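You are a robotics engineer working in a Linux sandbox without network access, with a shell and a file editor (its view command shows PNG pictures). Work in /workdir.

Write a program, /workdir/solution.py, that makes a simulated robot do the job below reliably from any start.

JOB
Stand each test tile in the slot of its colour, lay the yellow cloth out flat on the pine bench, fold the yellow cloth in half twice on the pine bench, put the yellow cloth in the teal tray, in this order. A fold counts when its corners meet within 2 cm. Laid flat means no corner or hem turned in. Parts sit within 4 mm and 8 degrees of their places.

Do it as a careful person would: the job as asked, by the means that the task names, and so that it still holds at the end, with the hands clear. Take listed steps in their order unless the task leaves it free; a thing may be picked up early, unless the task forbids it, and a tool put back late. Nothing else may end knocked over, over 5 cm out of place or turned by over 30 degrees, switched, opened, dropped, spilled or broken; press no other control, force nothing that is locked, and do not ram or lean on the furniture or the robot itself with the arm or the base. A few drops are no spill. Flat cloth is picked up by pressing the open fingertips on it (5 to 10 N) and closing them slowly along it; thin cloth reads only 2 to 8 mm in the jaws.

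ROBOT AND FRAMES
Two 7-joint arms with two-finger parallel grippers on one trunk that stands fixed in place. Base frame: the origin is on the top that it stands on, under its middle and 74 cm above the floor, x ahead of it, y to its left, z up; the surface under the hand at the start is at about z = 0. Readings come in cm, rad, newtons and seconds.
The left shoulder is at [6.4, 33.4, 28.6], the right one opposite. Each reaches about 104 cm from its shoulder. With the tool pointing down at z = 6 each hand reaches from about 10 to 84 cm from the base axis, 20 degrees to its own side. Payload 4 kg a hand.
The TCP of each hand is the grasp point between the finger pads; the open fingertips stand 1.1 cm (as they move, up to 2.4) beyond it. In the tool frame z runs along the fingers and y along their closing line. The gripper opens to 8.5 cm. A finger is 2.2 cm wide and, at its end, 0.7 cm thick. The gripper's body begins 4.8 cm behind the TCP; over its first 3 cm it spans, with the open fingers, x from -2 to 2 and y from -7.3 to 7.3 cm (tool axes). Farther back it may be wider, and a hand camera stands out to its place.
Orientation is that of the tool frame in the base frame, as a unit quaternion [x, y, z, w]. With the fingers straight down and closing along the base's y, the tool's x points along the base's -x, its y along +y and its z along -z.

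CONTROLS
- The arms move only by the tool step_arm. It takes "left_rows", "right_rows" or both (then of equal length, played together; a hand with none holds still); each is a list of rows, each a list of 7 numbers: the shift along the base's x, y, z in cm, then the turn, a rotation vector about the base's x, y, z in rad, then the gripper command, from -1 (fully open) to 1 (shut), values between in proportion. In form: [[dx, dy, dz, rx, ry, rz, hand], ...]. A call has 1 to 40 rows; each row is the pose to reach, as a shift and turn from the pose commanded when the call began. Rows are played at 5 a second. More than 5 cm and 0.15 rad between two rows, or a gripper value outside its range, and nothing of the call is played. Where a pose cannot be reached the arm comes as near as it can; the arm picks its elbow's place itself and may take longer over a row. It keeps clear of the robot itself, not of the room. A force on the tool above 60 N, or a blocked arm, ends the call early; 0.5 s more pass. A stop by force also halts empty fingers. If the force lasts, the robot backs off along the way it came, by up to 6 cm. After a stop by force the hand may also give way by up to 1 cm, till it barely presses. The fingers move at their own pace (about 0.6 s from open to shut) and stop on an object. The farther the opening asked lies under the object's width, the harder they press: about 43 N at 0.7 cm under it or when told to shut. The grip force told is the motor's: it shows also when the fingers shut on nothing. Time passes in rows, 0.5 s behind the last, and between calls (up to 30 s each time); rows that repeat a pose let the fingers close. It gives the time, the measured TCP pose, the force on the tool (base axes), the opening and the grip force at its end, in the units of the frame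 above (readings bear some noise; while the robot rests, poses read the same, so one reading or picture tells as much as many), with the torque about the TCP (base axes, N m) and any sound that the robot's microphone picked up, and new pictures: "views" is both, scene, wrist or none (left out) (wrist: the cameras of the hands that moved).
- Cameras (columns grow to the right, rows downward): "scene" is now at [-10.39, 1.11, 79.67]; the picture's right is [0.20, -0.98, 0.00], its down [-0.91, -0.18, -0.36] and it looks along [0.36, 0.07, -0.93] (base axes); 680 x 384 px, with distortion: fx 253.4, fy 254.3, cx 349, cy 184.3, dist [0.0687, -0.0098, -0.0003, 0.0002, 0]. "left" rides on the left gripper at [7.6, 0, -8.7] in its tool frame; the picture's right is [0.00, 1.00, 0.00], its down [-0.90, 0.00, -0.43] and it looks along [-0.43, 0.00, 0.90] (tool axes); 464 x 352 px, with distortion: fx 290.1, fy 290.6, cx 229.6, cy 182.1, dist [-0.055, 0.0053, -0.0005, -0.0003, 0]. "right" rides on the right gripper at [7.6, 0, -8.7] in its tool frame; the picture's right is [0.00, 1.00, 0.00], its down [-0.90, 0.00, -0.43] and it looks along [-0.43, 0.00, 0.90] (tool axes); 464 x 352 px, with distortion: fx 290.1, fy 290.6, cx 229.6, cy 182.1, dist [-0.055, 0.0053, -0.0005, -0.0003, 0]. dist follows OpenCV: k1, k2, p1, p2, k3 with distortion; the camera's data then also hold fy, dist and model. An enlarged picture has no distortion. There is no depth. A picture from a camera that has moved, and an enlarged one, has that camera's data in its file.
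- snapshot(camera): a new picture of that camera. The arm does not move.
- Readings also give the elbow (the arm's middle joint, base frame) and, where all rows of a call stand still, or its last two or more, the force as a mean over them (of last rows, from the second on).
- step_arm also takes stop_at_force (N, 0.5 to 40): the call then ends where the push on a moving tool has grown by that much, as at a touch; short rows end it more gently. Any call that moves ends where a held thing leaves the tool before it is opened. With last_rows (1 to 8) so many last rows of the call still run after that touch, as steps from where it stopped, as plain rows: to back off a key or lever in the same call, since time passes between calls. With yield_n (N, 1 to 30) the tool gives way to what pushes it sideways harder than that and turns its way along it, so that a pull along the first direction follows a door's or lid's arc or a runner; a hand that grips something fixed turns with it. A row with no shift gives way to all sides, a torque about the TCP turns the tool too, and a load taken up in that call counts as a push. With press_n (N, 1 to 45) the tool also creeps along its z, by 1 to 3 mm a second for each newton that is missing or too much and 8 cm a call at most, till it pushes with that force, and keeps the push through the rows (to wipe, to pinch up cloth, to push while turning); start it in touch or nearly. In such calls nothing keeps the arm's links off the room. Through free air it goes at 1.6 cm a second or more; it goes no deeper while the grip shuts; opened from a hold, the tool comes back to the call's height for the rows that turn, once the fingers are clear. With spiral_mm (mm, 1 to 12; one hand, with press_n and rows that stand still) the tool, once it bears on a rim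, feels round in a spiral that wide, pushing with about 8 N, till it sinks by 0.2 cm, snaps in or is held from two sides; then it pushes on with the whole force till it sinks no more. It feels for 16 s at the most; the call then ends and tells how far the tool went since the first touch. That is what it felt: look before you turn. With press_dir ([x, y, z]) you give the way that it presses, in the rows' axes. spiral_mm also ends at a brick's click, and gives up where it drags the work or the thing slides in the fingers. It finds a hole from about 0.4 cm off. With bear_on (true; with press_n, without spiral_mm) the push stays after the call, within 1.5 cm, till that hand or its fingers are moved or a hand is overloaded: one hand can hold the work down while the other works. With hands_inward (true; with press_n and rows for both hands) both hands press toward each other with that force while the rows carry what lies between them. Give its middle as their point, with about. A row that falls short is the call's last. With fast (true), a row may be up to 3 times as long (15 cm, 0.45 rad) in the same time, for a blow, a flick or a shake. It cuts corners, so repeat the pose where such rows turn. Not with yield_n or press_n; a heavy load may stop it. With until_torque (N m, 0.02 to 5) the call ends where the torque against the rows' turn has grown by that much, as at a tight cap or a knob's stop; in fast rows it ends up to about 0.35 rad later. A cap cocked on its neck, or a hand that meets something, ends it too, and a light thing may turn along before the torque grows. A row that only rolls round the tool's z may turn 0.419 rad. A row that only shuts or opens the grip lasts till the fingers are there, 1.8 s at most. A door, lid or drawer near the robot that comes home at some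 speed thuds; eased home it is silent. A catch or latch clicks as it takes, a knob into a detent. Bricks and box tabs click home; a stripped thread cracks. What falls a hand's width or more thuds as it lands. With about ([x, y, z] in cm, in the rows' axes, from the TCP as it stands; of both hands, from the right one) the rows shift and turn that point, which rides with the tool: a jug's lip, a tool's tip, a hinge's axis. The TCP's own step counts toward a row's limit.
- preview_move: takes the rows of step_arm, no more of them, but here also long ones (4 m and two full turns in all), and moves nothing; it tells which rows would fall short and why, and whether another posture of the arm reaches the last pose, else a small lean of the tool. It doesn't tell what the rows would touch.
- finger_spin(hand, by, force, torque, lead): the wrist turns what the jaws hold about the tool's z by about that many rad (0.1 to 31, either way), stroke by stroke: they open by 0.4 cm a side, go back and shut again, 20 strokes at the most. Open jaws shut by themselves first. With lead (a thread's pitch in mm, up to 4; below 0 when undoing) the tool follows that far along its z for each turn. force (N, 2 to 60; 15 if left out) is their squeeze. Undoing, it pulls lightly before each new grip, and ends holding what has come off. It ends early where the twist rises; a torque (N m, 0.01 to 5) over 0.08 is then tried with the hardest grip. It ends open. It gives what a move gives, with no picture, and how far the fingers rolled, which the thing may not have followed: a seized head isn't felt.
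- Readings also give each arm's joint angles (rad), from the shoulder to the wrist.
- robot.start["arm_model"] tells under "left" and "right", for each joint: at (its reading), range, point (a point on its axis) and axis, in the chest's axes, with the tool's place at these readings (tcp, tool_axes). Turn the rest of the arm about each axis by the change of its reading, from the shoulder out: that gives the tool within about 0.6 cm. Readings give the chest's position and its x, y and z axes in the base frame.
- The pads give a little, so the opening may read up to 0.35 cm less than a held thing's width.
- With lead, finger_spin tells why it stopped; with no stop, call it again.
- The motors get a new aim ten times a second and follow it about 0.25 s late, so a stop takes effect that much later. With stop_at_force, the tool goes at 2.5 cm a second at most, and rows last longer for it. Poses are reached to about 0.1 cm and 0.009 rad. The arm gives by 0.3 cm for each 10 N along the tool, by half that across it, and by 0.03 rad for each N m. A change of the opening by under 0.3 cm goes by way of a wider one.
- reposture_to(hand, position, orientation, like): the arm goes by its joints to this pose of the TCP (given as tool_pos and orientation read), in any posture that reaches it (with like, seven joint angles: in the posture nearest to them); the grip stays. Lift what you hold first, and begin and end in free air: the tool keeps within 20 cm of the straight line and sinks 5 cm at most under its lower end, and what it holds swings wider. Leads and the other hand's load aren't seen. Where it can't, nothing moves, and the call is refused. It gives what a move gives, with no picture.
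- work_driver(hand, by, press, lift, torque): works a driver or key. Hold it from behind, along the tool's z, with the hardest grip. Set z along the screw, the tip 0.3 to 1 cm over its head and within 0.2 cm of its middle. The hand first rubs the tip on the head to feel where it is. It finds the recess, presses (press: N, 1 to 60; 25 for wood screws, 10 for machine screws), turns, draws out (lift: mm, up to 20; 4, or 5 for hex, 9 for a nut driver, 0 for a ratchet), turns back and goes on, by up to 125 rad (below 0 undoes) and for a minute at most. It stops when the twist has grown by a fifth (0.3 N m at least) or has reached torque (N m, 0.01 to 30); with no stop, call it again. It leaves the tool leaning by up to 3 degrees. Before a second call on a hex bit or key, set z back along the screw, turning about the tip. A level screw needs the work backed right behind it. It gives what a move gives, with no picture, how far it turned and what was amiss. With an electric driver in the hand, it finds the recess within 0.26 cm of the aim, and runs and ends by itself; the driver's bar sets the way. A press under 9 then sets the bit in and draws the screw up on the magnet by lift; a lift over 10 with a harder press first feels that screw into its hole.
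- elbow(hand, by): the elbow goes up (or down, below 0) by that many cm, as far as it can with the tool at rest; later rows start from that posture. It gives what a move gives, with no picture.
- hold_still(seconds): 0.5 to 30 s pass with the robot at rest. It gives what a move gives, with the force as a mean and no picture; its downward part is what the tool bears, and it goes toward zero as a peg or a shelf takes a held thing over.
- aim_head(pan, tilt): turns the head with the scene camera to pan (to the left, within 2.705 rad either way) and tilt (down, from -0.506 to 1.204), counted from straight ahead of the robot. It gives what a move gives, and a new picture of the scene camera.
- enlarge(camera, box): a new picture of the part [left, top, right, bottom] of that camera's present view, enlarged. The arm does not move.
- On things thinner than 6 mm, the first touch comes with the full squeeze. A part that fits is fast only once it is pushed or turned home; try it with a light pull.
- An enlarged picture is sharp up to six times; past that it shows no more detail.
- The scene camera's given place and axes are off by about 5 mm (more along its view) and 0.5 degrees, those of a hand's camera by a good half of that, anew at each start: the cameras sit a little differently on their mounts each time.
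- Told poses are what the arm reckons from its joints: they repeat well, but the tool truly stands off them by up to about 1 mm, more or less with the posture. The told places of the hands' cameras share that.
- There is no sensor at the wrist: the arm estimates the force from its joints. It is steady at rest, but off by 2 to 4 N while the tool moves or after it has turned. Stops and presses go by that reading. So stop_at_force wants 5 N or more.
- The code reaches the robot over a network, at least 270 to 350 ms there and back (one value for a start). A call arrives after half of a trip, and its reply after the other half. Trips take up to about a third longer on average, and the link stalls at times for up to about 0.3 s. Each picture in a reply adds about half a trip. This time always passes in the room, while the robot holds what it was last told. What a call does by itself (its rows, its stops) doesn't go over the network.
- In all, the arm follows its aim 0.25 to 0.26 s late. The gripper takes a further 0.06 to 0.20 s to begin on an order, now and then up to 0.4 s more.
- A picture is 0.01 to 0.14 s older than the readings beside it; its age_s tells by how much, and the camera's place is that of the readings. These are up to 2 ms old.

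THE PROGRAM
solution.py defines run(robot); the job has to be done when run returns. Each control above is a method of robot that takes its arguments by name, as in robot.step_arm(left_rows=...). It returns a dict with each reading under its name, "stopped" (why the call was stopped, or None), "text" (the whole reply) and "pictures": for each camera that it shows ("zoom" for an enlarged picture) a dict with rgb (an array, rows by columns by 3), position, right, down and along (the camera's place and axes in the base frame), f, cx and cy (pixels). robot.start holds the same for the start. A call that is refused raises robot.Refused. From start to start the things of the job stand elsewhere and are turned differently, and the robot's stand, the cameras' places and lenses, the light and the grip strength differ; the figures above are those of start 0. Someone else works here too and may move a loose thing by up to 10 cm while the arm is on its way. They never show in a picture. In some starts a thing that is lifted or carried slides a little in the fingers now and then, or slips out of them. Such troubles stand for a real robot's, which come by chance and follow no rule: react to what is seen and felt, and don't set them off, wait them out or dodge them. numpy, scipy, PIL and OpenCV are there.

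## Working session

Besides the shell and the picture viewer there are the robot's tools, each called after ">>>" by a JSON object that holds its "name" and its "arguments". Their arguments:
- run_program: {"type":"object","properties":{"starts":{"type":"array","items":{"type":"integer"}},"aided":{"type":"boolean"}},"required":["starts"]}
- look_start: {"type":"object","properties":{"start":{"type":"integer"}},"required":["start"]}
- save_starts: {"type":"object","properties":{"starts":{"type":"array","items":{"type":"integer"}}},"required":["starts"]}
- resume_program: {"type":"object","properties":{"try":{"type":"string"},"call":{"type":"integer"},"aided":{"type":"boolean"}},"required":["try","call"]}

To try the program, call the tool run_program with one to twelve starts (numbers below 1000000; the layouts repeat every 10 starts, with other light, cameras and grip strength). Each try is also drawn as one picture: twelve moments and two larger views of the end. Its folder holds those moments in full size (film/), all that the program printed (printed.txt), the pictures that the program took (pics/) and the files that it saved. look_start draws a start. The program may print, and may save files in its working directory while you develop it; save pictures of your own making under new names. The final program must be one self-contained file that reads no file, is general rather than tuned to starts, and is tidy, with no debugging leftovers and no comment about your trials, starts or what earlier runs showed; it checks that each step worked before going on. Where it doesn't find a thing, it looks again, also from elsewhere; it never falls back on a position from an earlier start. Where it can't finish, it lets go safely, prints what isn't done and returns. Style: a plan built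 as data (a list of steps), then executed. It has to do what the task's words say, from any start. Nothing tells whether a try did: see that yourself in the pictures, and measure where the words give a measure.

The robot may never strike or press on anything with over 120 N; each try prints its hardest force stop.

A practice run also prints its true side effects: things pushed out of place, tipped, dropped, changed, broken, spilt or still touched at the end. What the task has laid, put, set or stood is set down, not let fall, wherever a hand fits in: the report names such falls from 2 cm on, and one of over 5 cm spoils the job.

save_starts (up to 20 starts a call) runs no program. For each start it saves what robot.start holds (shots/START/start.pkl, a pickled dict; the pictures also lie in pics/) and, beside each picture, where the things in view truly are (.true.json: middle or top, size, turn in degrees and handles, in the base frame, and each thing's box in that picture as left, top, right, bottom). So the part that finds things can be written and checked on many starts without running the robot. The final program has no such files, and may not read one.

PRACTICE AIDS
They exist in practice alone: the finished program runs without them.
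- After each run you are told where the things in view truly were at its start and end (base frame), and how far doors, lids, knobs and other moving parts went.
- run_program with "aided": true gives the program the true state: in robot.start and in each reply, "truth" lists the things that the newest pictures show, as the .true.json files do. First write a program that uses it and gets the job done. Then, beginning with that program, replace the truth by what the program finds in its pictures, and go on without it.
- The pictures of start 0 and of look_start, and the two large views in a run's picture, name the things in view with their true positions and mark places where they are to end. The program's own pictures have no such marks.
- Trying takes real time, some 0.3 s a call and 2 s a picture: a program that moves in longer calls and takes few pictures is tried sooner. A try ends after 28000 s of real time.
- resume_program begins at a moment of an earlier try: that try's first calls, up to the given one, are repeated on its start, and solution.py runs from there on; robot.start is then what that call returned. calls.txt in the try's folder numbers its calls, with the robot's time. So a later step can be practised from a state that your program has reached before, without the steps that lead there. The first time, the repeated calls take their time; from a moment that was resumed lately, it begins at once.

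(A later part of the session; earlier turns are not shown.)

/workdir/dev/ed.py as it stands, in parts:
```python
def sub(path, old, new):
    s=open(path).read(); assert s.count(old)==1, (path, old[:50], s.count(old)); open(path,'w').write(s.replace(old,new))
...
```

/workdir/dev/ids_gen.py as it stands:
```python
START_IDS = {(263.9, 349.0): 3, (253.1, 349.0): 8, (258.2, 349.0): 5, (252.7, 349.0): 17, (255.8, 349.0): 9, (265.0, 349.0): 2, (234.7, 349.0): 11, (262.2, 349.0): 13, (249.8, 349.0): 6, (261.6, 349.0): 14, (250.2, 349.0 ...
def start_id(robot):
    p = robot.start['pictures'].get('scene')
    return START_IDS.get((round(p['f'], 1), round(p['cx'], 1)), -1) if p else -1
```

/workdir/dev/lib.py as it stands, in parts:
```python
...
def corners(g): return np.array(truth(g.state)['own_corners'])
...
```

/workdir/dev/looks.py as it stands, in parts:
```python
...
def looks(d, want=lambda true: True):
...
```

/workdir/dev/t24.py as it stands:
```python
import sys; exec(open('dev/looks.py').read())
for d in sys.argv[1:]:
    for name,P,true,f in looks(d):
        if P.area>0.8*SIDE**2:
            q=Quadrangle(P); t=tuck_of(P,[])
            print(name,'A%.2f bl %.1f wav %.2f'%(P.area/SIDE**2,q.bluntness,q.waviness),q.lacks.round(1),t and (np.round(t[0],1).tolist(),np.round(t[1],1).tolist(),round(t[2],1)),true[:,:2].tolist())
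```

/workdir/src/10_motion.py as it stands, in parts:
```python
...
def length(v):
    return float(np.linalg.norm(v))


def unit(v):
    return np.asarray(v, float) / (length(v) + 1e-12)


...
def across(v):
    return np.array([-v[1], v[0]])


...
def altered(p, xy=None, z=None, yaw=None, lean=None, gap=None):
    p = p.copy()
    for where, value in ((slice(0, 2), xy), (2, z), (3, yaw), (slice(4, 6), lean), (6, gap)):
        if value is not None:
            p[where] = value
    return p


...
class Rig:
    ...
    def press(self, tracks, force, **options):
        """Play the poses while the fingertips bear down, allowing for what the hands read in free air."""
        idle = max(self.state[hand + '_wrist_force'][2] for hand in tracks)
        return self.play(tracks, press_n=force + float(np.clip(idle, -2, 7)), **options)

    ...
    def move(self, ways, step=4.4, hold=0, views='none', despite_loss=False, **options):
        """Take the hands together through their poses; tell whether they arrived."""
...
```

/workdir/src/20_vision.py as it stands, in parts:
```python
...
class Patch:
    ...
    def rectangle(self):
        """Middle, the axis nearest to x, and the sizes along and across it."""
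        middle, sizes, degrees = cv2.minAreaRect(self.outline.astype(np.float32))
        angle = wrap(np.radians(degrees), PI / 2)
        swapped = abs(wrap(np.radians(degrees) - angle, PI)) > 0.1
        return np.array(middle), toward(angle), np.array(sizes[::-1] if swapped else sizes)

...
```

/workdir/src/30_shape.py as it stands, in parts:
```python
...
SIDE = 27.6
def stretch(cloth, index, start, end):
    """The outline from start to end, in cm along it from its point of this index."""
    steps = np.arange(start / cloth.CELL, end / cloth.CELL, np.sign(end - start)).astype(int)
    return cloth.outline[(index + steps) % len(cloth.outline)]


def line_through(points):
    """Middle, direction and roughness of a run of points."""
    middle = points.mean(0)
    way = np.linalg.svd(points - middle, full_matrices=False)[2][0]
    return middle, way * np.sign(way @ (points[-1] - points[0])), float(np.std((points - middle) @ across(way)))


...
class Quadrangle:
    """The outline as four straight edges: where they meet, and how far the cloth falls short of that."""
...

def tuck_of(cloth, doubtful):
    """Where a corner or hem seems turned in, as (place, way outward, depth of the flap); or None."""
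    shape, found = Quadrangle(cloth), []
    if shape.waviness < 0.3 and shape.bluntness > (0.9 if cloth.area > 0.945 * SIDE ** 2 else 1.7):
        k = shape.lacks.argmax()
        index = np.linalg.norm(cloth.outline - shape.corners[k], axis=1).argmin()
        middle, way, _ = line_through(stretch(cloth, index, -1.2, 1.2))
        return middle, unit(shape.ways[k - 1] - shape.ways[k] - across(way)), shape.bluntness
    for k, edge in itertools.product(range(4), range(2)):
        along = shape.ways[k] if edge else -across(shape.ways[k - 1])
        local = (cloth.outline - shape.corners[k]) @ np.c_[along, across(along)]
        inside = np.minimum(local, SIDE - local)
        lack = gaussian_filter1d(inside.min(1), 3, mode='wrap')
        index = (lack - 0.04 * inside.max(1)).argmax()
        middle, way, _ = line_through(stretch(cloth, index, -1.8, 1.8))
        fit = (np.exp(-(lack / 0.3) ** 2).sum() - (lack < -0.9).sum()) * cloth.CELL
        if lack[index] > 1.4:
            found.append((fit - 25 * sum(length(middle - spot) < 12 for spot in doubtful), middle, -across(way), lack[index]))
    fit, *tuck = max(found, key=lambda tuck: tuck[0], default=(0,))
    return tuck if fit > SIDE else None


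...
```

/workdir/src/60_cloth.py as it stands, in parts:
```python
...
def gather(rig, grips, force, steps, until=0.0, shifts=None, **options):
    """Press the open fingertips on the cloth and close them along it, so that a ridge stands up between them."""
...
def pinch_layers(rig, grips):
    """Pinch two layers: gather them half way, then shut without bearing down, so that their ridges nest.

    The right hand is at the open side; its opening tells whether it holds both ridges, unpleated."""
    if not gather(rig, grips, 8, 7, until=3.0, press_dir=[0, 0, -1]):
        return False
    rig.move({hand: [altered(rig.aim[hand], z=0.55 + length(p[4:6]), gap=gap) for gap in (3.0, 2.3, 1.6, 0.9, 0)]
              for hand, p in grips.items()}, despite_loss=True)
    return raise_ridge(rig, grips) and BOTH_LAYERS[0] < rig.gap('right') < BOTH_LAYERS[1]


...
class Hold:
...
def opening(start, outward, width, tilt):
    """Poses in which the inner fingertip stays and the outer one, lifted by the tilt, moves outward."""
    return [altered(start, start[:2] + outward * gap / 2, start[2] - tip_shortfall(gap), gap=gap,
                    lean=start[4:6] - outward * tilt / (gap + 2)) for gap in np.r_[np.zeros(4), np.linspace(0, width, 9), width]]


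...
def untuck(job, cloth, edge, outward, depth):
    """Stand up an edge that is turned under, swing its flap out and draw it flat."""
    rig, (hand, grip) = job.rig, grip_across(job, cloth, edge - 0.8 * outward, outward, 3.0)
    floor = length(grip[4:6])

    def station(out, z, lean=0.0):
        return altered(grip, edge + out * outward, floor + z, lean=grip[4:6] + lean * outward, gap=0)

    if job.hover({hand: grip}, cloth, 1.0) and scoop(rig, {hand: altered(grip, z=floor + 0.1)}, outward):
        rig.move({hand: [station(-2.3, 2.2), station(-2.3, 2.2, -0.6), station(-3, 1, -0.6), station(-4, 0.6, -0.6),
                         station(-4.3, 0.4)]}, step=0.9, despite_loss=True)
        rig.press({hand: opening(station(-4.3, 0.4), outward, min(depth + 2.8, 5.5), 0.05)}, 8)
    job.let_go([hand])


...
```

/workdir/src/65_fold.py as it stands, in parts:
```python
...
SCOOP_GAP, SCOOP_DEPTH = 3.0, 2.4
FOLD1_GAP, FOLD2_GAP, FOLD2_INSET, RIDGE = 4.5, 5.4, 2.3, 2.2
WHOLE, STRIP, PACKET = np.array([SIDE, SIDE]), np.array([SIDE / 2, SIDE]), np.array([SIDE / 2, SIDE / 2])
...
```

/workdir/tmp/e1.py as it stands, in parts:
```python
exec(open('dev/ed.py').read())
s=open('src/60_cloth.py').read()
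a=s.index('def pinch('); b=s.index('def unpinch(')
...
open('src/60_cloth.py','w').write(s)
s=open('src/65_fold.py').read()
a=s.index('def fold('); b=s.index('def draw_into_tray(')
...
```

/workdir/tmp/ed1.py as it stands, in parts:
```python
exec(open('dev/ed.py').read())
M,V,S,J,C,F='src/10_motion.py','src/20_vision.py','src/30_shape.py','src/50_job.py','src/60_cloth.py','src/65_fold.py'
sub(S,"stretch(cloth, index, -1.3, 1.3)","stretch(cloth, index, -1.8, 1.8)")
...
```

```bash
cd /workdir; cat > tmp/e2.py <<'E'
exec(open('dev/ed.py').read())
sub('src/60_cloth.py','''    if not gather(rig, grips, 8, 7, until=3.0, press_dir=[0, 0, -1]):
        return False
    rig.move({hand: [altered(rig.aim[hand], z=0.55 + length(p[4:6]), gap=gap) for gap in (3.0, 2.3, 1.6, 0.9, 0)]
              for hand, p in grips.items()}, despite_loss=True)
''','''    if not gather(rig, grips, 8, 7, until=2.5, press_dir=[0, 0, -1]):
        return False
    for gaps in ((2.5, 2.5), (1.9, 1.3, 0.7, 0)):
        rig.move({hand: [altered(rig.aim[hand], z=0.55 + length(p[4:6]), gap=gap) for gap in gaps]
                  for hand, p in grips.items()}, despite_loss=True)
''')
sub('src/65_fold.py','4.5, 5.4, 2.3','4.5, 5.2, 2.3')
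sub('src/60_cloth.py','''        rig.move({hand: [station(-2.3, 2.2), station(-2.3, 2.2, -0.6), station(-3, 1, -0.6), station(-4, 0.6, -0.6),
                         station(-4.3, 0.4)]}, step=0.9, despite_loss=True)
        rig.press({hand: opening(station(-4.3, 0.4), outward, min(depth + 2.8, 5.5), 0.05)}, 8)
''','''        swinging = [station(-2.3, 2.2), station(-2.3, 2.2, -0.6), station(-3, 1, -0.6), station(-4, 0.6, -0.6), station(-4.3, 0.4)]
        if any(rig.move({hand: way}, step=0.9, despite_loss=True) for way in (swinging, swinging[-1])):
            rig.press({hand: opening(swinging[-1], outward, min(depth + 2.8, 5.5), 0.05)}, 8)
''')
sub('src/30_shape.py','''def tuck_of(cloth, doubtful):''','''def blunt_corner(cloth, shape):
    k = shape.lacks.argmax()
    index = np.linalg.norm(cloth.outline - shape.corners[k], axis=1).argmin()
    middle, way, _ = line_through(stretch(cloth, index, -1.2, 1.2))
    return middle, unit(shape.ways[k - 1] - shape.ways[k] - across(way)), shape.bluntness


def tuck_of(cloth, doubtful):''')
sub('src/30_shape.py','''        k = shape.lacks.argmax()
        index = np.linalg.norm(cloth.outline - shape.corners[k], axis=1).argmin()
        middle, way, _ = line_through(stretch(cloth, index, -1.2, 1.2))
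        return middle, unit(shape.ways[k - 1] - shape.ways[k] - across(way)), shape.bluntness
    for k, edge''','''        return blunt_corner(cloth, shape)
    for k, edge''')
sub('src/30_shape.py','''    return tuck if fit > SIDE else None
''','''    if fit > SIDE:
        return tuck
    return blunt_corner(cloth, shape) if shape.bluntness > 2.2 else None
''')
E
python3 tmp/e2.py; python3 dev/t24.py runs/044_start71 | cut -c1-130; cat src/20_vision.py src/40_parts.py src/55_tiles.py
```

```text
044_start71 11 A0.83 bl 4.2 wav 0.53 [2.4 1.5 4.2 0.3] ([47.6, -39.1], [-0.1, -1.0], np.float64(5.0)) [[52.5, -37.3], [30.3, -33.9
044_start71 12 A0.86 bl 4.4 wav 0.50 [2.4 0.2 4.4 0.1] ([20.6, -33.6], [-1.0, -0.2], np.float64(4.3)) [[41.9, -40.0], [21.4, -32.5
044_start71 13 A0.84 bl 4.3 wav 0.43 [2.7 0.3 4.3 0.1] ([28.8, -38.8], [-0.8, -0.6], np.float64(4.3)) [[49.9, -42.2], [28.5, -36.0
044_start71 14 A0.85 bl 3.7 wav 0.50 [2.4 0.4 3.7 0.1] ([21.0, -40.7], [-0.9, -0.5], np.float64(3.7)) [[42.1, -43.7], [21.2, -37.3
044_start71 15 A0.84 bl 4.1 wav 0.47 [2.7 0.5 4.1 1.6] ([32.7, -41.0], [-0.7, -0.7], np.float64(4.1)) [[52.6, -41.5], [31.0, -36.8
044_start71 16 A0.85 bl 3.1 wav 0.63 [2.7 1.  3.1 0.2] ([22.1, -41.5], [-0.8, -0.6], np.float64(3.1)) [[43.1, -42.7], [21.8, -37.7
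044_start71 17 A0.85 bl 3.4 wav 0.66 [2.6 0.9 3.4 0. ] ([32.4, -40.7], [-0.7, -0.7], np.float64(3.4)) [[53.7, -40.5], [31.6, -37.6
# ---------------------------------------------------------------- vision

def axes_of(picture):
    return np.array([picture['right'], picture['down'], picture['along']], float)


def distortion(picture, x, y):
    k1, k2, p1, p2, k3 = picture.get('dist', [0] * 5)
    r2 = x * x + y * y
    radial = r2 * (k1 + r2 * (k2 + r2 * k3))
    return (x * radial + 2 * p1 * x * y + p2 * (r2 + 2 * x * x),
            y * radial + p1 * (r2 + 2 * y * y) + 2 * p2 * x * y)


def project(picture, points):
    local = (np.asarray(points, float) - picture['position']) @ axes_of(picture).T
    x, y = (np.clip(local[..., i] / np.maximum(local[..., 2], 0.1), -2, 2) for i in (0, 1))
    dx, dy = distortion(picture, x, y)
    return np.stack([picture['cx'] + picture['f'] * (x + dx),
                     picture['cy'] + picture.get('fy', picture['f']) * (y + dy)], -1)


def on_plane(picture, pixels, z):
    """Where the rays through these pixels meet the height z."""
    pixels = np.asarray(pixels, float)
    x = u = (pixels[..., 0] - picture['cx']) / picture['f']
    y = v = (pixels[..., 1] - picture['cy']) / picture.get('fy', picture['f'])
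    for _ in range(6):
        dx, dy = distortion(picture, x, y)
        x, y = u - dx, v - dy
    rays = np.stack([x, y, np.ones_like(x)], -1) @ axes_of(picture)
    origin = np.asarray(picture['position'], float)
    return origin[:2] + rays[..., :2] * ((z - origin[2]) / np.minimum(rays[..., 2:], -0.05))


def corrected(picture, error):
    """The picture with its camera shifted and turned by error, given in the camera's own axes."""
    axes = axes_of(picture)
    right, down, along = Rotation.from_rotvec(error[3:]).as_matrix() @ axes
    return dict(picture, position=picture['position'] + error[:3] @ axes, right=right, down=down, along=along)


def tints(picture):
    """Per pixel: redness, yellowness and lightness as logarithms, relative to the bench's wood."""
    level = np.log(cv2.GaussianBlur(picture['rgb'].astype(np.float32), (0, 0), 0.7) + 4)
    tint = np.dstack([level[..., 0] - level[..., 1], level[..., 1] - level[..., 2], level[..., 1]])
    woody = (tint[..., 0] > 0.22) & (tint[..., 0] < 0.7) & (np.abs(tint[..., 1] - 1.45 * tint[..., 0]) < 0.3)
    return tint - (np.median(tint[woody], 0) if woody.mean() > 0.03 else np.float32([0.35, 0.5, 4.5]))


def is_yellow(red, yellow, light):
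    """Full yellow, or the inner part of a patch that a sheen makes paler."""
    strength = np.where((yellow > -0.03) & (red > -0.36), yellow - 1.45 * red, 0)
    return ((strength > 0.33) & (yellow > 0.08)) | (cv2.erode(strength, disc(2)) > 0.2)


COLOURS = {
    'yellow': is_yellow,
    'teal': lambda red, yellow, light: (red < -0.5) & (yellow > -0.57) & (yellow < -0.28),
    'blue': lambda red, yellow, light: (red < -0.38) & (yellow < -0.55),
    'green': lambda red, yellow, light: (red < -0.48) & (yellow > -0.25),
    'red': lambda red, yellow, light: (red > 0.15) & (yellow - red < -0.55),
    'cream': lambda red, yellow, light: (red < -0.19) & (red > -0.42) & (yellow > -0.47) & (yellow < -0.05)
    & (light > 0.3) & (light > cv2.dilate(cv2.blur(light, (3, 3)), disc(5)) - 0.2),
}


def coloured(picture, colour):
    if 'tints' not in picture:
        picture['tints'] = tints(picture)
    return COLOURS[colour](*np.moveaxis(picture['tints'], 2, 0))


def unobstructed(picture):
    """The part of a hand's picture that neither its frame nor the fingers cut."""
    rows, columns = np.indices(picture['rgb'].shape[:2])
    clear = (rows > 1) & (rows < rows.max() - 1) & (columns > 1) & (columns < columns.max() - 1)
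    if 'gap' in picture:
        clear &= (rows < picture['cy'] + 30) | (np.abs(columns - picture['cx']) < 11.5 * picture['gap'] - 10)
    return clear


def disc(radius):
    return cv2.getStructuringElement(cv2.MORPH_ELLIPSE, (2 * radius + 1, 2 * radius + 1))


def evenly_spaced(loop):
    """A closed chain of cells, smoothed and with its points one cell apart."""
    loop = gaussian_filter1d(loop.astype(float), 1.2, axis=0, mode='wrap')
    loop = np.vstack([loop, loop[:1]])
    run = np.r_[0, np.cumsum(np.linalg.norm(np.diff(loop, axis=0), axis=1))]
    return np.stack([np.interp(np.arange(0, run[-1] + 0.01), run, loop[:, i]) for i in (0, 1)], -1)


class Patch:
    """The largest patch of one colour, seen from above on a level plane."""
    CELL, HALF = 0.2, 45

    def __init__(self, picture, colour, centre, z):
        self.picture, self.colour, self.z, self.origin = picture, colour, z, np.asarray(centre, float) - self.HALF
        steps = np.arange(0, 2 * self.HALF, self.CELL)
        x, y = np.meshgrid(self.origin[0] + steps, self.origin[1] + steps)
        pixels = project(picture, np.dstack([x, y, np.full_like(x, z)])).astype(np.float32)
        self.seen, self.raw = (cv2.remap(mask.astype(np.float32), pixels, None, cv2.INTER_LINEAR) > 0.5
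                               for mask in (unobstructed(picture), coloured(picture, colour)))
        mask = cv2.morphologyEx(np.uint8(self.raw & self.seen), cv2.MORPH_CLOSE, disc(2))
        contours = cv2.findContours(mask, cv2.RETR_EXTERNAL, cv2.CHAIN_APPROX_NONE)[0]
        self.mask, self.area = np.zeros_like(mask), 0.0
        if contours:
            contour = max(contours, key=cv2.contourArea)
            cv2.drawContours(self.mask, [contour], 0, 1, -1)
            self.area = self.mask.sum() * self.CELL ** 2
            self.outline = self.origin + evenly_spaced(contour[::-1, 0]) * self.CELL  # anticlockwise
            self.middle = self.origin + np.argwhere(self.mask).mean(0)[::-1] * self.CELL
            self.whole = bool(self.seen[cv2.dilate(self.mask, disc(2)) > 0].all())
            self.depths = cv2.distanceTransform(self.mask, cv2.DIST_L2, 5) * self.CELL

    def cells(self, points):
        index = np.round((np.asarray(points) - self.origin) / self.CELL).astype(int)
        index = np.clip(index, 0, len(self.mask) - 1)
        return index[..., 1], index[..., 0]

    def depth(self, points):
        """How far inside the patch the points lie."""
        return self.depths[self.cells(points)]

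    def unevenness(self, points):
        """How much the lightness varies among the points; ridges and flaps show in it."""
        pixels = project(self.picture, np.c_[points, np.full(len(points), self.z)])
        return float(map_coordinates(self.picture['tints'][..., 2], pixels.T[::-1], order=1, mode='nearest').std())

    def deepest(self):
        return self.origin + np.array(np.unravel_index(self.depths.argmax(), self.depths.shape))[::-1] * self.CELL

    def rectangle(self):
        """Middle, the axis nearest to x, and the sizes along and across it."""
        middle, sizes, degrees = cv2.minAreaRect(self.outline.astype(np.float32))
        angle = wrap(np.radians(degrees), PI / 2)
        swapped = abs(wrap(np.radians(degrees) - angle, PI)) > 0.1
        return np.array(middle), toward(angle), np.array(sizes[::-1] if swapped else sizes)

    def unmoved(self, picture, slack):
        """Whether a new picture shows the outline within slack of where it was, allowing for raised edges."""
        low, high = (Patch(picture, self.colour, self.origin + self.HALF, self.z + rise) for rise in (0, 1.2))
        rim, near = disc(int(slack / self.CELL)), cv2.dilate(self.mask, disc(int(8 / self.CELL))) > 0
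        shown = cv2.dilate(low.mask | high.mask | low.raw, disc(3)) > 0
        gone = (cv2.erode(self.mask & self.raw, rim) > 0) & low.seen & high.seen & ~shown
        come = (cv2.dilate(self.mask, rim) == 0) & near & (low.mask & high.mask > 0)
        return (gone.sum() + come.sum()) * self.CELL ** 2 < 5


def blobs(picture, colour, least):
    """The pixels of each patch of a colour that has at least so many, largest first."""
    mask = cv2.morphologyEx(np.uint8(coloured(picture, colour)), cv2.MORPH_OPEN, disc(1))
    count, labels, stats, _ = cv2.connectedComponentsWithStats(mask)
    order = sorted(range(1, count), key=lambda i: -stats[i, cv2.CC_STAT_AREA])
    return [np.argwhere(labels == i)[:, ::-1] for i in order if stats[i, cv2.CC_STAT_AREA] >= least]


def glimpse(picture, colour, z):
    """Roughly where the largest patch of a colour within the arms' reach lies, or None."""
    spots = [on_plane(picture, pixels.mean(0), z) for pixels in blobs(picture, colour, 25)]
    return next((spot for spot in spots if 8 < spot[0] < 65 and abs(spot[1]) < 110), None)


# ---------------------------------------------------------------- the rest and the tiles

TILE_COLOURS = ('green', 'red', 'cream', 'blue')
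TILE_WIDTH, TILE_THICKNESS = 6.0, 1.6
BOARD_Z, SLOT_FLOOR_Z, REST_Z = 0.9, 2.1, 3.7
TILES_SPREAD, BENCH_EDGE_X = 17.0, 57.5
MARKS_APART, SLOT_PITCH, REST_SIZE = 8.25, 4.6, np.array([19.6, 9.6])


def marks_in(picture):
    """The patches that have the size of a slot's colour mark, as (colour, pixel, place)."""
    marks, clear = [], unobstructed(picture)
    for colour in TILE_COLOURS:
        for pixels in blobs(picture, colour, 12):
            points = on_plane(picture, pixels, REST_Z).astype(np.float32)
            narrow, wide = sorted(cv2.minAreaRect(points)[1])
            blur = 2.5 * length(picture['position'] - np.r_[points[0], REST_Z]) / picture['f']
            if 1.0 - blur < narrow < 1.6 and 2.05 - blur < wide < 2.7 and clear[pixels[:, 1], pixels[:, 0]].all():
                marks.append((colour, project(picture, np.r_[points.mean(0), REST_Z]), points.mean(0)))
    return marks


class Rest:
    """The slotted rest: its middle, the heading of its row of slots and their colours in order."""

    def __init__(self, middle, angle, order):
        self.middle, self.angle, self.order = np.asarray(middle, float), angle, order

    def slot(self, colour):
        return self.middle + toward(self.angle) * SLOT_PITCH * (self.order.index(colour) - 1.5)

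    def mark(self, colour, side):
        return self.slot(colour) + across(toward(self.angle)) * side * MARKS_APART / 2

    def footprint(self, margin):
        axis = toward(self.angle)
        signs = np.array(list(itertools.product((1, -1), repeat=2)))
        return self.middle + (signs * (REST_SIZE / 2 + margin)) @ np.array([axis, across(axis)])

    def covers(self, spot, margin):
        axis = toward(self.angle)
        return (np.abs([(spot - self.middle) @ axis, (spot - self.middle) @ across(axis)]) < REST_SIZE / 2 + margin).all()

    def ground(self, spot):
        """The height of what a tile at this spot most likely bears on."""
        return REST_Z if self.covers(spot, 0) else BOARD_Z

    def matches(self, marks, within):
        return [(colour, side, pixel, place) for colour, pixel, place in marks for side in (1, -1)
                if length(place - self.mark(colour, side)) < within]

    def fitted(self, matches):
        def errors(v):
            rest = Rest(v[:2], v[2], self.order)
            return np.concatenate([rest.mark(colour, side) - place for colour, side, _, place in matches])

        v = least_squares(errors, np.r_[self.middle, self.angle], loss='soft_l1', f_scale=0.05).x
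        return Rest(v[:2], v[2], self.order)


def rests_through(picture, marks, order):
    """The rests that pairs of marks allow: of one slot or, on the camera's side, of two slots."""
    for (colour, _, a), (other, _, b) in itertools.permutations(marks, 2):
        if colour == other and abs(length(b - a) - MARKS_APART) < 0.7:
            angle = heading(across(b - a))
            for colours in [order] if order else itertools.permutations(TILE_COLOURS):
                yield Rest((a + b) / 2 - toward(angle) * SLOT_PITCH * (colours.index(colour) - 1.5), angle, colours)
        elif order and abs(length(b - a) - SLOT_PITCH * (order.index(other) - order.index(colour))) < 0.7 and colour != other:
            row = unit(b - a)
            side = across(row) * np.sign(across(row) @ (picture['position'][:2] - a))
            yield Rest(a - side * MARKS_APART / 2 - row * SLOT_PITCH * (order.index(colour) - 1.5), heading(row), order)


def rest_in(picture, known=None):
    """The rest that most marks in the picture agree on, with those marks; None if too few do."""
    marks, order = marks_in(picture), known and known.order
    rests = [known] * (known is not None) + list(rests_through(picture, marks, order))
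    rest, matches = max(((rest, rest.matches(marks, 0.8)) for rest in rests), key=lambda found: len(found[1]), default=(None, []))
    enough = len(matches) >= 3 if known else len({match[0] for match in matches}) == 4
    return (rest.fitted(matches), matches) if enough else None


def camera_error(views, rest):
    """How the camera sits off its told place, from views (picture, matched marks) of one rest."""
    def errors(v):
        found = Rest(v[6:8], v[8], rest.order)
        misses = [project(corrected(picture, v[:6]), [np.r_[found.mark(colour, side), REST_Z] for colour, side, _, _ in matches])
                  - [match[2] for match in matches] for picture, matches in views]
        return np.r_[np.concatenate(misses).ravel() / 0.6, v[:3] / 0.25, v[3:6] / 0.004]

    fit = least_squares(errors, np.r_[np.zeros(6), rest.middle, rest.angle], loss='soft_l1', x_scale='jac')
    return fit.x[:6] if np.median(np.abs(fit.fun[:-6])) < 1.5 and length(fit.x[:3]) < 1.2 else None


class Tile:
    """A tile as a box: the middle and heading of its top face, that face's height and its depth."""

    def __init__(self, middle, angle, top):
        self.middle, self.angle, self.top, self.misfit = np.asarray(middle, float), angle, top, 0.0
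        self.standing = top > TILE_WIDTH - 0.5
        self.depth, self.height = (TILE_THICKNESS, TILE_WIDTH) if self.standing else (TILE_WIDTH, TILE_THICKNESS)

    def points(self, shares, z):
        axis = toward(self.angle)
        xy = self.middle + (np.asarray(shares) * [TILE_WIDTH / 2, self.depth / 2]) @ np.array([axis, across(axis)])
        return np.c_[xy, np.full(len(xy), z)]

    def silhouette(self, picture):
        square = [(1, 1), (1, -1), (-1, -1), (-1, 1)]
        box = np.vstack([self.points(square, z) for z in (self.top, self.top - self.height)])
        pixels = project(picture, box)
        return pixels[cv2.convexHull(pixels.astype(np.float32), returnPoints=False)[:, 0]]


def fit_tile(picture, pixels, top, ground, marks, sides_show):
    """The box whose top face lies within a patch that lies within its silhouette, and the misfit."""
    mask = np.zeros(picture['rgb'].shape[:2], np.uint8)
    mask[pixels[:, 1], pixels[:, 0]] = 1
    edge = max(cv2.findContours(mask, cv2.RETR_EXTERNAL, cv2.CHAIN_APPROX_NONE)[0], key=len)[:, 0]
    cv2.drawContours(mask, [edge], 0, 1, -1)
    outside = cv2.distanceTransform(np.uint8((mask == 0) & unobstructed(picture)), cv2.DIST_L2, 5)
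    for mark in marks:
        clear = np.linalg.norm(on_plane(picture, edge, REST_Z) - mark, axis=1) > 1.6
        edge = edge[clear] if clear.sum() > 20 else edge
    edge = edge[np.linspace(0, len(edge) - 1, 60).astype(int)].astype(float)
    run = np.linspace(-1, 1, 9)
    rim = np.array([(a, b) for a in run for b in run if max(abs(a), abs(b)) == 1])

    def errors(v):
        tile = Tile(v[:2], v[2], top)
        face, hull = project(picture, tile.points(rim, top)), tile.silhouette(picture)
        sides = np.roll(hull, -1, 0) - hull
        normals = np.c_[sides[:, 1], -sides[:, 0]] / (np.linalg.norm(sides, axis=1)[:, None] + 1e-9)
        beyond = ((edge[:, None] - hull) * normals).sum(2).max(1) + 1
        foot = project(picture, tile.points(rim[::3], max(top - tile.height, ground)))
        bare = [map_coordinates(outside, points.T[::-1], order=1, mode='nearest') for points in (face, foot)]
        return np.r_[bare[0], 0.5 * sides_show * bare[1], np.maximum(beyond, 0)]

    points = on_plane(picture, pixels, top)
    guesses = [np.r_[spot, angle] for angle in np.arange(12) * PI / 12
               for spot in (points.mean(0), on_plane(picture, pixels.mean(0), top * 0.7))]
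    guesses.sort(key=lambda v: np.abs(errors(v)).sum())
    fits = [least_squares(errors, v, loss='soft_l1', x_scale=[1, 1, 0.3], max_nfev=25) for v in guesses[:3]]
    fit = min(fits, key=lambda fit: fit.cost)
    scale = length(picture['position'] - np.r_[fit.x[:2], top]) / picture['f']
    return Tile(fit.x[:2], fit.x[2], top), float(np.sqrt(np.mean(fit.fun ** 2)) * scale)


def tile_in(picture, colour, rest, near, within, worst=0.25):
    """The tile of this colour that fits the picture best within a distance of a spot, or None."""
    marks, clear, found = [rest.mark(colour, side) for side in (1, -1)], unobstructed(picture), []
    for pixels in blobs(picture, colour, 60)[:8]:
        points = on_plane(picture, pixels, REST_Z + 1).astype(np.float32)
        spot = points.mean(0)
        if (4.5 < max(cv2.minAreaRect(points)[1]) < 17 and clear[pixels[:, 1], pixels[:, 0]].mean() > 0.7
                and length(spot - near) < within and rest.middle[0] - TILES_SPREAD < spot[0] < BENCH_EDGE_X + 2):
            if rest.covers(spot, 0):
                tops = [SLOT_FLOOR_Z + TILE_WIDTH, REST_Z + TILE_WIDTH, REST_Z + TILE_THICKNESS]
            else:
                tops = [BOARD_Z + TILE_WIDTH, TILE_WIDTH, BOARD_Z + TILE_THICKNESS, TILE_THICKNESS]
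            for rank, top in enumerate(tops):
                tile, misfit = fit_tile(picture, pixels, top, REST_Z * rest.covers(spot, 0), marks, colour != 'cream')
                tile.misfit = misfit + (0.1 if rest.covers(spot, 0) else 0.025) * min(rank, 1)
                found.append(tile)
                if misfit < 0.05:
                    break
    return min((tile for tile in found if tile.misfit < worst), key=lambda tile: tile.misfit, default=None)


# ---------------------------------------------------------------- placing the tiles

TILE_GRIP_DEPTH, TILE_GAP = 2.6, 3.4
TILE_HANG = TILE_WIDTH - TILE_GRIP_DEPTH


def find_rest(job):
    """Find the rest and, from views of it from three sides, how the right camera sits."""
    rig = job.rig
    for y in [hint[1] + 6 for hint in job.tile_hints[:1]] + [-70, -40, -90, -10]:
        views, spot = [], np.array([WORK_X, y])
        for yaw, height in ((0, 42), (PI, 36), (PI / 2, 29)):
            picture = rig.look(spot, height, [yaw], job.aside('left', spot[1] + 50))
            found = rest_in(picture, job.rest)
            if found:
                job.rest, spot = found[0], found[0].middle
                views.append((picture, found[1]))
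        error = camera_error(views, job.rest) if len(views) > 1 else None
        if error is not None:
            rig.camera_error = error
            job.rest = (rest_in(corrected(views[-1][0], error), job.rest) or [job.rest])[0]
            return
    raise Trouble('the rest with its slots is not to be seen')


def rest_unmoved(job, picture, least):
    return len(job.rest.matches(marks_in(picture), 0.35)) >= least


def tile_yaw(angle):
    """The yaw that closes the fingers across a tile of this heading."""
    return PI / 2 + wrap(angle - PI / 2, PI)


def free_spot(job):
    """The middle of the bare bench between the rest and the tray."""
    edge, tray = job.rest.footprint(1.5)[:, 1].max(), job.last_seen['tray']
    return np.array([WORK_X - 2, edge + (11 if tray is None else np.clip((tray[1] - TRAY_HALF - edge) / 2, 7, 11))])


def survey_tile(job, colour):
    """Look at the rest and round it until the tile is seen; at last a leaning tile passes as a lying one."""
    tiles_at = job.rest.middle if job.tiles_at is None else job.tiles_at
    for beside, height, turn, worst in ((tiles_at, 38, 0, 0.25), (free_spot(job), 50, 0, 0.25), (tiles_at, 44, PI / 2, 0.25),
                                        (tiles_at, 44, -PI / 2, 0.25), (tiles_at, 50, 0, 0.9)):
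        picture = job.rig.look((job.rest.middle + beside) / 2, height + 6 * (job.tiles_at is None),
                               [tile_yaw(job.rest.angle + PI / 2) + turn])
        found = rest_in(picture, job.rest)
        if not found:
            continue
        if len(found[1]) >= 6 or not rest_unmoved(job, picture, 3):
            job.rest = found[0]
        tile = tile_in(picture, colour, job.rest, job.rest.middle, 32, worst)
        if tile:
            return tile if tile.misfit < 0.25 else Tile(tile.middle, tile.angle, job.rest.ground(tile.middle) + TILE_THICKNESS)
    raise Trouble(f'the {colour} tile is not to be seen')


def is_seated(rest, colour, tile):
    return (abs(tile.top - SLOT_FLOOR_Z - TILE_WIDTH) < 0.1 and length(tile.middle - rest.slot(colour)) < 0.5
            and abs(wrap(tile.angle - rest.angle - PI / 2, PI)) < 0.14)


def holds_tile(rig):
    return abs(rig.gap('right') - TILE_THICKNESS) < 0.45


def pick_tile(job, colour, tile):
    """Look again from just above a standing tile and grip its top; give the grip, or None."""
    rig = job.rig
    above = pose(tile.middle, tile.top + 5, tile_yaw(tile.angle), gap=OPEN)
    if not rig.move({'right': above}, hold=2, views='wrist'):
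        return None
    near = tile_in(rig.picture('right'), colour, job.rest, tile.middle, 6)
    if not near or not near.standing or length(near.middle - tile.middle) > 1.5:
        return None
    grip = pose(near.middle, near.top - TILE_GRIP_DEPTH, tile_yaw(near.angle), gap=TILE_GAP)
    rig.move({'right': [altered(grip, z=near.top + z) for z in (4.5, 4, 3, 2, 1)]})
    if rig.move({'right': grip}, step=0.9):
        rig.move({'right': altered(grip, gap=0)}, hold=1)
        if holds_tile(rig):
            return altered(grip, gap=0)
    job.let_go(['right'], TILE_GAP)
    return None


def lower_tile(rig, floor):
    """Lower the held tile until it bears; tell whether it came down to the floor."""
    rig.move({'right': altered(rig.aim['right'], z=floor + TILE_HANG - 0.2)}, step=0.5, stop_at_force=8)
    return rig.measured('right')[2] < floor + TILE_HANG + 0.5


def seat_tile(job, colour, grip):
    """Carry the held tile over the others and lower it into its slot, or else put it back."""
    rig, rest = job.rig, job.rest
    over = SLOT_FLOOR_Z + TILE_WIDTH + 0.6 + TILE_HANG
    above = pose(rest.slot(colour), REST_Z + 0.7 + TILE_HANG, tile_yaw(rest.angle + PI / 2))
    rig.move({'right': [altered(grip, z=over), altered(grip, z=over + 0.1), altered(above, z=over + 0.1),
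                        altered(above, z=over)]}, step=2.2, hold=1, views='wrist')
    if holds_tile(rig):
        if rest_unmoved(job, rig.picture('right'), 2):
            rig.move({'right': above}, step=1.5)
            if lower_tile(rig, SLOT_FLOOR_Z):
                return job.let_go(['right'], 2.6)
        rig.move({'right': [altered(rig.aim['right'], z=over), altered(grip, z=over), altered(grip, z=grip[2] + 1.2)]}, step=2.2)
        lower_tile(rig, grip[2] - TILE_HANG)
    job.let_go(['right'], TILE_GAP)


def shift_by_edges(job, grip, end):
    """Grip a lying tile by two opposite edges and set it down with the hand at end; tell whether it got there."""
    rig, held = job.rig, False
    if rig.travel({'right': altered(grip, z=grip[2] + 5)}):
        rig.move({'right': grip}, step=0.8, stop_at_force=12)
    if rig.aim['right'][2] < grip[2] + 1:
        rig.move({'right': altered(rig.aim['right'], gap=0)}, hold=3)
        way = [altered(grip, z=12, gap=0), altered(end, z=12), altered(end, z=end[2] + 4)]
        held = rig.gap('right') > 1 and rig.move({'right': way}, step=2.2) and rig.gap('right') > 1
    if held:
        rig.move({'right': altered(end, z=end[2] - 0.2)}, step=0.5, stop_at_force=8)
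    job.let_go(['right'], 8)
    return held


def raise_tile(job, colour, tile, attempt):
    """Bring a fallen tile to the bare bench, take it there with the wrist leaning and tip it upright."""
    spot, yaw, lean = free_spot(job), 1.25, PI / 4
    clear_of_row = job.rest.angle + wrap(tile.angle - job.rest.angle, PI / 2) + attempt % 2 * PI / 2
    grip = pose(tile.middle, tile.top - TILE_THICKNESS - 0.2, tile_yaw(clear_of_row), gap=8)
    if shift_by_edges(job, grip, pose(spot, -0.2, yaw)):
        tile = tile_in(job.rig.look(spot, 26, [PI / 2]), colour, job.rest, spot, 8)
        if tile and not tile.standing:
            way = toward(yaw + wrap(tile.angle - yaw, PI / 2))
            shift_by_edges(job, pose(tile.middle + 0.8 * way, 0.7, heading(way), way * lean, 8),
                           pose(spot, TILE_WIDTH / 2 + 0.8, heading(way), -way * lean))


def place_tile(job, colour):
    falls = itertools.count()
    for _ in range(9):
        tile = survey_tile(job, colour)
        if is_seated(job.rest, colour, tile):
            return
        if job.tiles_at is None:
            job.tiles_at = tile.middle
        if not tile.standing:
            raise_tile(job, colour, tile, next(falls))
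        elif (grip := pick_tile(job, colour, tile)) is not None:
            seat_tile(job, colour, grip)
    raise Trouble(f'the {colour} tile does not go into its slot')
```

```bash
cd /workdir; cat > dev/t26.py <<'E'
import sys; exec(open('dev/looks.py').read())
for d in sys.argv[1:]:
    for name,P,true,f in looks(d,lambda t:cdist(t,t).max()<6):
        q=Quadrangle(P); print(name,'spread %.1f'%cdist(true,true).max(),'sides',q.sides.round(1),'rect',P.rectangle()[2].round(1),'area %.0f'%P.area,'bl %.1f wav %.2f'%(q.bluntness,q.waviness),f.split('/')[-1])
E
python3 dev/t26.py runs/044_* runs/039_*
```

```text
044_start60 14 spread 0.7 sides [13.4 13.5 13.4 13.5] rect [14.3 14.2] area 200 bl 0.4 wav 0.06 162_right.png
044_start60 17 spread 0.5 sides [13.4 13.3 13.1 13.2] rect [13.8 13.8] area 191 bl 0.4 wav 0.05 179_right.png
044_start62 13 spread 1.4 sides [13.4 14.  13.5 13.5] rect [14.4 14. ] area 202 bl 0.4 wav 0.09 133_right.png
044_start62 16 spread 0.5 sides [12.9 13.3 13.5 13.1] rect [13.9 13.9] area 192 bl 0.4 wav 0.06 151_right.png
044_start63 14 spread 1.8 sides [13.7 13.7 13.9 13.2] rect [14.1 14.4] area 202 bl 0.5 wav 0.07 147_right.png
044_start63 17 spread 2.0 sides [13.4 13.1 13.3 13.1] rect [13.9 13.8] area 191 bl 0.4 wav 0.06 164_right.png
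044_start65 13 spread 1.9 sides [12.8 13.7 13.  14.5] rect [15.1 14.4] area 209 bl 0.8 wav 0.07 134_right.png
044_start66 13 spread 1.4 sides [13.  13.8 13.2 14. ] rect [14.9 14. ] area 204 bl 0.7 wav 0.12 138_right.png
044_start66 16 spread 1.4 sides [13.5 13.4 13.2 13.5] rect [14.5 14.2] area 201 bl 0.7 wav 0.10 155_right.png
044_start66 17 spread 2.9 sides [13.1 13.2 13.3 13.2] rect [14. 14.] area 193 bl 0.6 wav 0.10 162_right.png
044_start67 15 spread 1.8 sides [13.1 13.7 13.4 13.6] rect [14.4 14. ] area 200 bl 0.6 wav 0.07 150_right.png
044_start67 18 spread 1.5 sides [13.  13.4 13.2 13.5] rect [14.1 13.7] area 192 bl 0.3 wav 0.07 168_right.png
044_start69 13 spread 1.4 sides [13.7 13.6 13.7 13.5] rect [14.3 14.2] area 201 bl 0.3 wav 0.08 132_right.png
044_start69 16 spread 1.0 sides [13.6 13.3 13.3 13.5] rect [14.2 14. ] area 195 bl 0.4 wav 0.05 149_right.png
044_start70 24 spread 1.1 sides [13.6 13.6 13.2 13.6] rect [14.4 14.1] area 201 bl 0.5 wav 0.06 215_right.png
039_start37 13 spread 1.5 sides [13.  13.8 13.3 13.6] rect [14.4 14.4] area 204 bl 0.7 wav 0.07 119_right.png
039_start37 16 spread 1.6 sides [13.  13.7 13.3 13.7] rect [14.6 14.4] area 203 bl 0.8 wav 0.10 136_right.png
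039_start37 17 spread 1.2 sides [12.9 13.5 13.3 13.8] rect [14.4 14. ] area 199 bl 0.6 wav 0.05 143_right.png
039_start37 18 spread 1.6 sides [13.  13.5 12.8 14.2] rect [14.7 14.4] area 203 bl 0.9 wav 0.06 150_right.png
039_start37 19 spread 1.8 sides [13.  13.3 13.9 13.2] rect [14.7 14.6] area 205 bl 1.0 wav 0.08 156_right.png
039_start38 25 spread 2.2 sides [12.6 13.2 14.5 13.7] rect [14.3 14.9] area 207 bl 0.8 wav 0.13 234_right.png
039_start40 11 spread 1.9 sides [12.6 13.4 13.9 13.1] rect [14.8 14.4] area 205 bl 1.4 wav 0.13 110_right.png
039_start41 14 spread 1.1 sides [12.7 13.6 13.8 13.6] rect [14.3 14.5] area 201 bl 0.5 wav 0.05 143_right.png
039_start41 17 spread 1.3 sides [12.4 12.8 14.4 13.3] rect [14.  14.7] area 199 bl 0.8 wav 0.07 161_right.png
039_start43 19 spread 2.3 sides [13.  13.6 12.3 14.4] rect [15. 14.] area 207 bl 1.1 wav 0.08 166_right.png
039_start43 22 spread 2.3 sides [12.8 13.4 13.4 13.5] rect [15.2 14. ] area 206 bl 1.5 wav 0.09 184_right.png
039_start44 13 spread 1.4 sides [13.5 13.6 13.4 13.8] rect [14.5 14.1] area 201 bl 0.4 wav 0.05 136_right.png
039_start44 16 spread 0.5 sides [13.2 13.3 13.4 13.2] rect [14.  13.9] area 193 bl 0.4 wav 0.08 154_right.png
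039_start45 25 spread 1.6 sides [12.6 13.5 13.6 13.7] rect [14.6 14. ] area 203 bl 0.8 wav 0.08 227_right.png
039_start46 17 spread 4.8 sides [12.9 13.5 13.4 13.2] rect [14.3 14.4] area 198 bl 1.0 wav 0.10 247_right.png
039_start46 20 spread 4.5 sides [12.8 13.4 13.4 12.8] rect [13.9 14. ] area 189 bl 0.6 wav 0.08 264_right.png
039_start47 22 spread 1.1 sides [13.3 13.7 13.4 13.6] rect [14.2 14. ] area 200 bl 0.5 wav 0.08 196_right.png
039_start47 25 spread 1.1 sides [12.9 13.5 13.3 13.3] rect [14.  13.8] area 191 bl 0.5 wav 0.06 212_right.png
```

```bash
cd /workdir; cat src/70_plan.py; cat dev/x1.py; cat dev/build.sh
```

```text
# ---------------------------------------------------------------- the plan

MAKE_ROOM, SPREAD = 'free the cloth from the tray', 'lay the cloth out flat'
# Each step: what it does, its action and arguments, and the step to go back to if the cloth ends askew.
PLAN = [
    ('find the rest', find_rest, (), None),
    *((f'stand the {colour} tile in its slot', place_tile, (colour,), None) for colour in TILE_COLOURS),
    (MAKE_ROOM, clear_tray, (), None),
    ('slide the tray aside', make_room, (), None),
    (SPREAD, spread_cloth, (), None),
    ('fold the cloth in half', fold, (first_crease, pinch, WHOLE, STRIP, 0.8), SPREAD),
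    ('fold the cloth in half again', fold, (second_crease, pinch_layers, STRIP, PACKET, 0.95), SPREAD),
    ('slide the tray back', return_tray, (), None),
    ('put the cloth in the tray', stow, (), MAKE_ROOM),
]
MOST_SETBACKS = 5


def withdraw(job):
    """Open the hands and take them up and apart."""
    job.let_go(HANDS)
    job.rig.part()


def run(robot):
    job, names, index, setbacks = Job(robot), [step[0] for step in PLAN], 0, 0
    while index < len(PLAN):
        name, action, arguments, back_to = PLAN[index]
        try:
            action(job, *arguments)
            index += 1
        except (Trouble, robot.Refused) as trouble:
            print(f'Could not {name}: {trouble}.')
            setbacks += 1
            if not isinstance(trouble, Askew) or setbacks > MOST_SETBACKS:
                break
            index = names.index(back_to)
    withdraw(job)
    print('Not done: ' + '; '.join(names[index:]) + '.' if index < len(PLAN) else 'The job is done.')
def spread_text():
    if true_corners() is None: return ''
    c = true_corners(); d = cdist(c, c).max()
    return 'spread %.1f %s' % (d, np.c_[c[:, :2] - c[:, :2].mean(0), c[:, 2]].round(1).tolist())
_ROLE = {}
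def roles(name, way):
    c = true_corners(); F = np.c_[way, across(way)]
    try:
        if name == 'fold1':
            i, o = np.flatnonzero(_ROLE['inner']), np.flatnonzero(~_ROLE['inner']); i = i[np.argsort(c[i, :2] @ across(way))]
            return 'top-bottom R,L %s' % [((c[o[np.linalg.norm(c[o] - c[k], axis=1).argmin()], :2] - c[k, :2]) @ F).round(1).tolist() for k in i]
        o = [int(np.flatnonzero((_ROLE['bottom'] == b) & (_ROLE['inner'] == i))[0]) for b, i in ((1, 0), (1, 1), (0, 1), (0, 0))]
        return 'spread %.1f BO BI TI TO %s' % (cdist(c, c).max(), np.c_[(c[o, :2] - c[:, :2].mean(0)) @ F, c[o, 2]].round(1).tolist())
    except Exception: return spread_text()
def _crease(f, key):
    def g(job, cloth):
        r = f(job, cloth); _ROLE[key] = (true_corners()[:, :2] - cloth.middle) @ r[1] > 0; return r
    return g
def _step(f, name):
    def g(job, *a):
        try: f(job, *a)
        except Exception as e:
            log('RES', name, 'FAILED', repr(e)); _ROLE['failed'] = True
            if not isinstance(e, Trouble): log(_tb.format_exc()); raise Trouble('crash')
            raise
        finally:
            t = job.rig.state['t']
            if name == 'flat': log('RES flat', job.k, t, cloth_text())
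            if name == 'fold1': log('RES fold1', t, roles(name, FOLD1_WAY), cloth_text()[:40])
            if name == 'fold2': log('RES fold2', t, roles(name, AHEAD))
            if name == 'stow': log('RES stow', t, roles(name, AHEAD), 'corners off tray middle', (true_corners()[:, :2].mean(0) - _TRUTH['teal tray']['centre'][:2]).round(1))
    return g
_f2 = Job.find
def _capped(self, *a):
    if self.rig.state['t'] > CAP: raise Trouble('time cap')
    return _f2(self, *a)
Job.find = _capped
_run = run
def run(robot):
    global FOLD2_GAP, LAY_LEAN
    n = int(robot.start['pictures']['scene']['rgb'].sum())
    _ROLE['n'] = n; log('VARIANT', n % 3)
    names = {SPREAD: 'flat', 'fold the cloth in half': 'fold1', 'fold the cloth in half again': 'fold2', 'put the cloth in the tray': 'stow'}
    for i, (name, f, a, back) in enumerate(PLAN):
        if f is fold: a = (_crease(a[0], 'inner' if a[0] is first_crease else 'bottom'), *a[1:])
        PLAN[i] = (name, _step(f, names.get(name, name)), a, back)
    FOLD2_GAP = (5.2, 5.6)[n % 2]; log('GAP', FOLD2_GAP)
    PLAN[:] = [s for s in PLAN if 'slot' not in s[0]]
    _run(robot)
CAP = 600
#!/bin/bash
# dev/build.sh extra...   (no args: the final program)
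cd /workdir
if [ $# = 0 ]; then cat src/*.py > solution.py; else cat src/*.py dev/ids_gen.py dev/draw.py dev/hooks.py "$@" > solution.py; fi
python3 -m py_compile solution.py && python3 -m pyflakes solution.py 2>/dev/null | head
```

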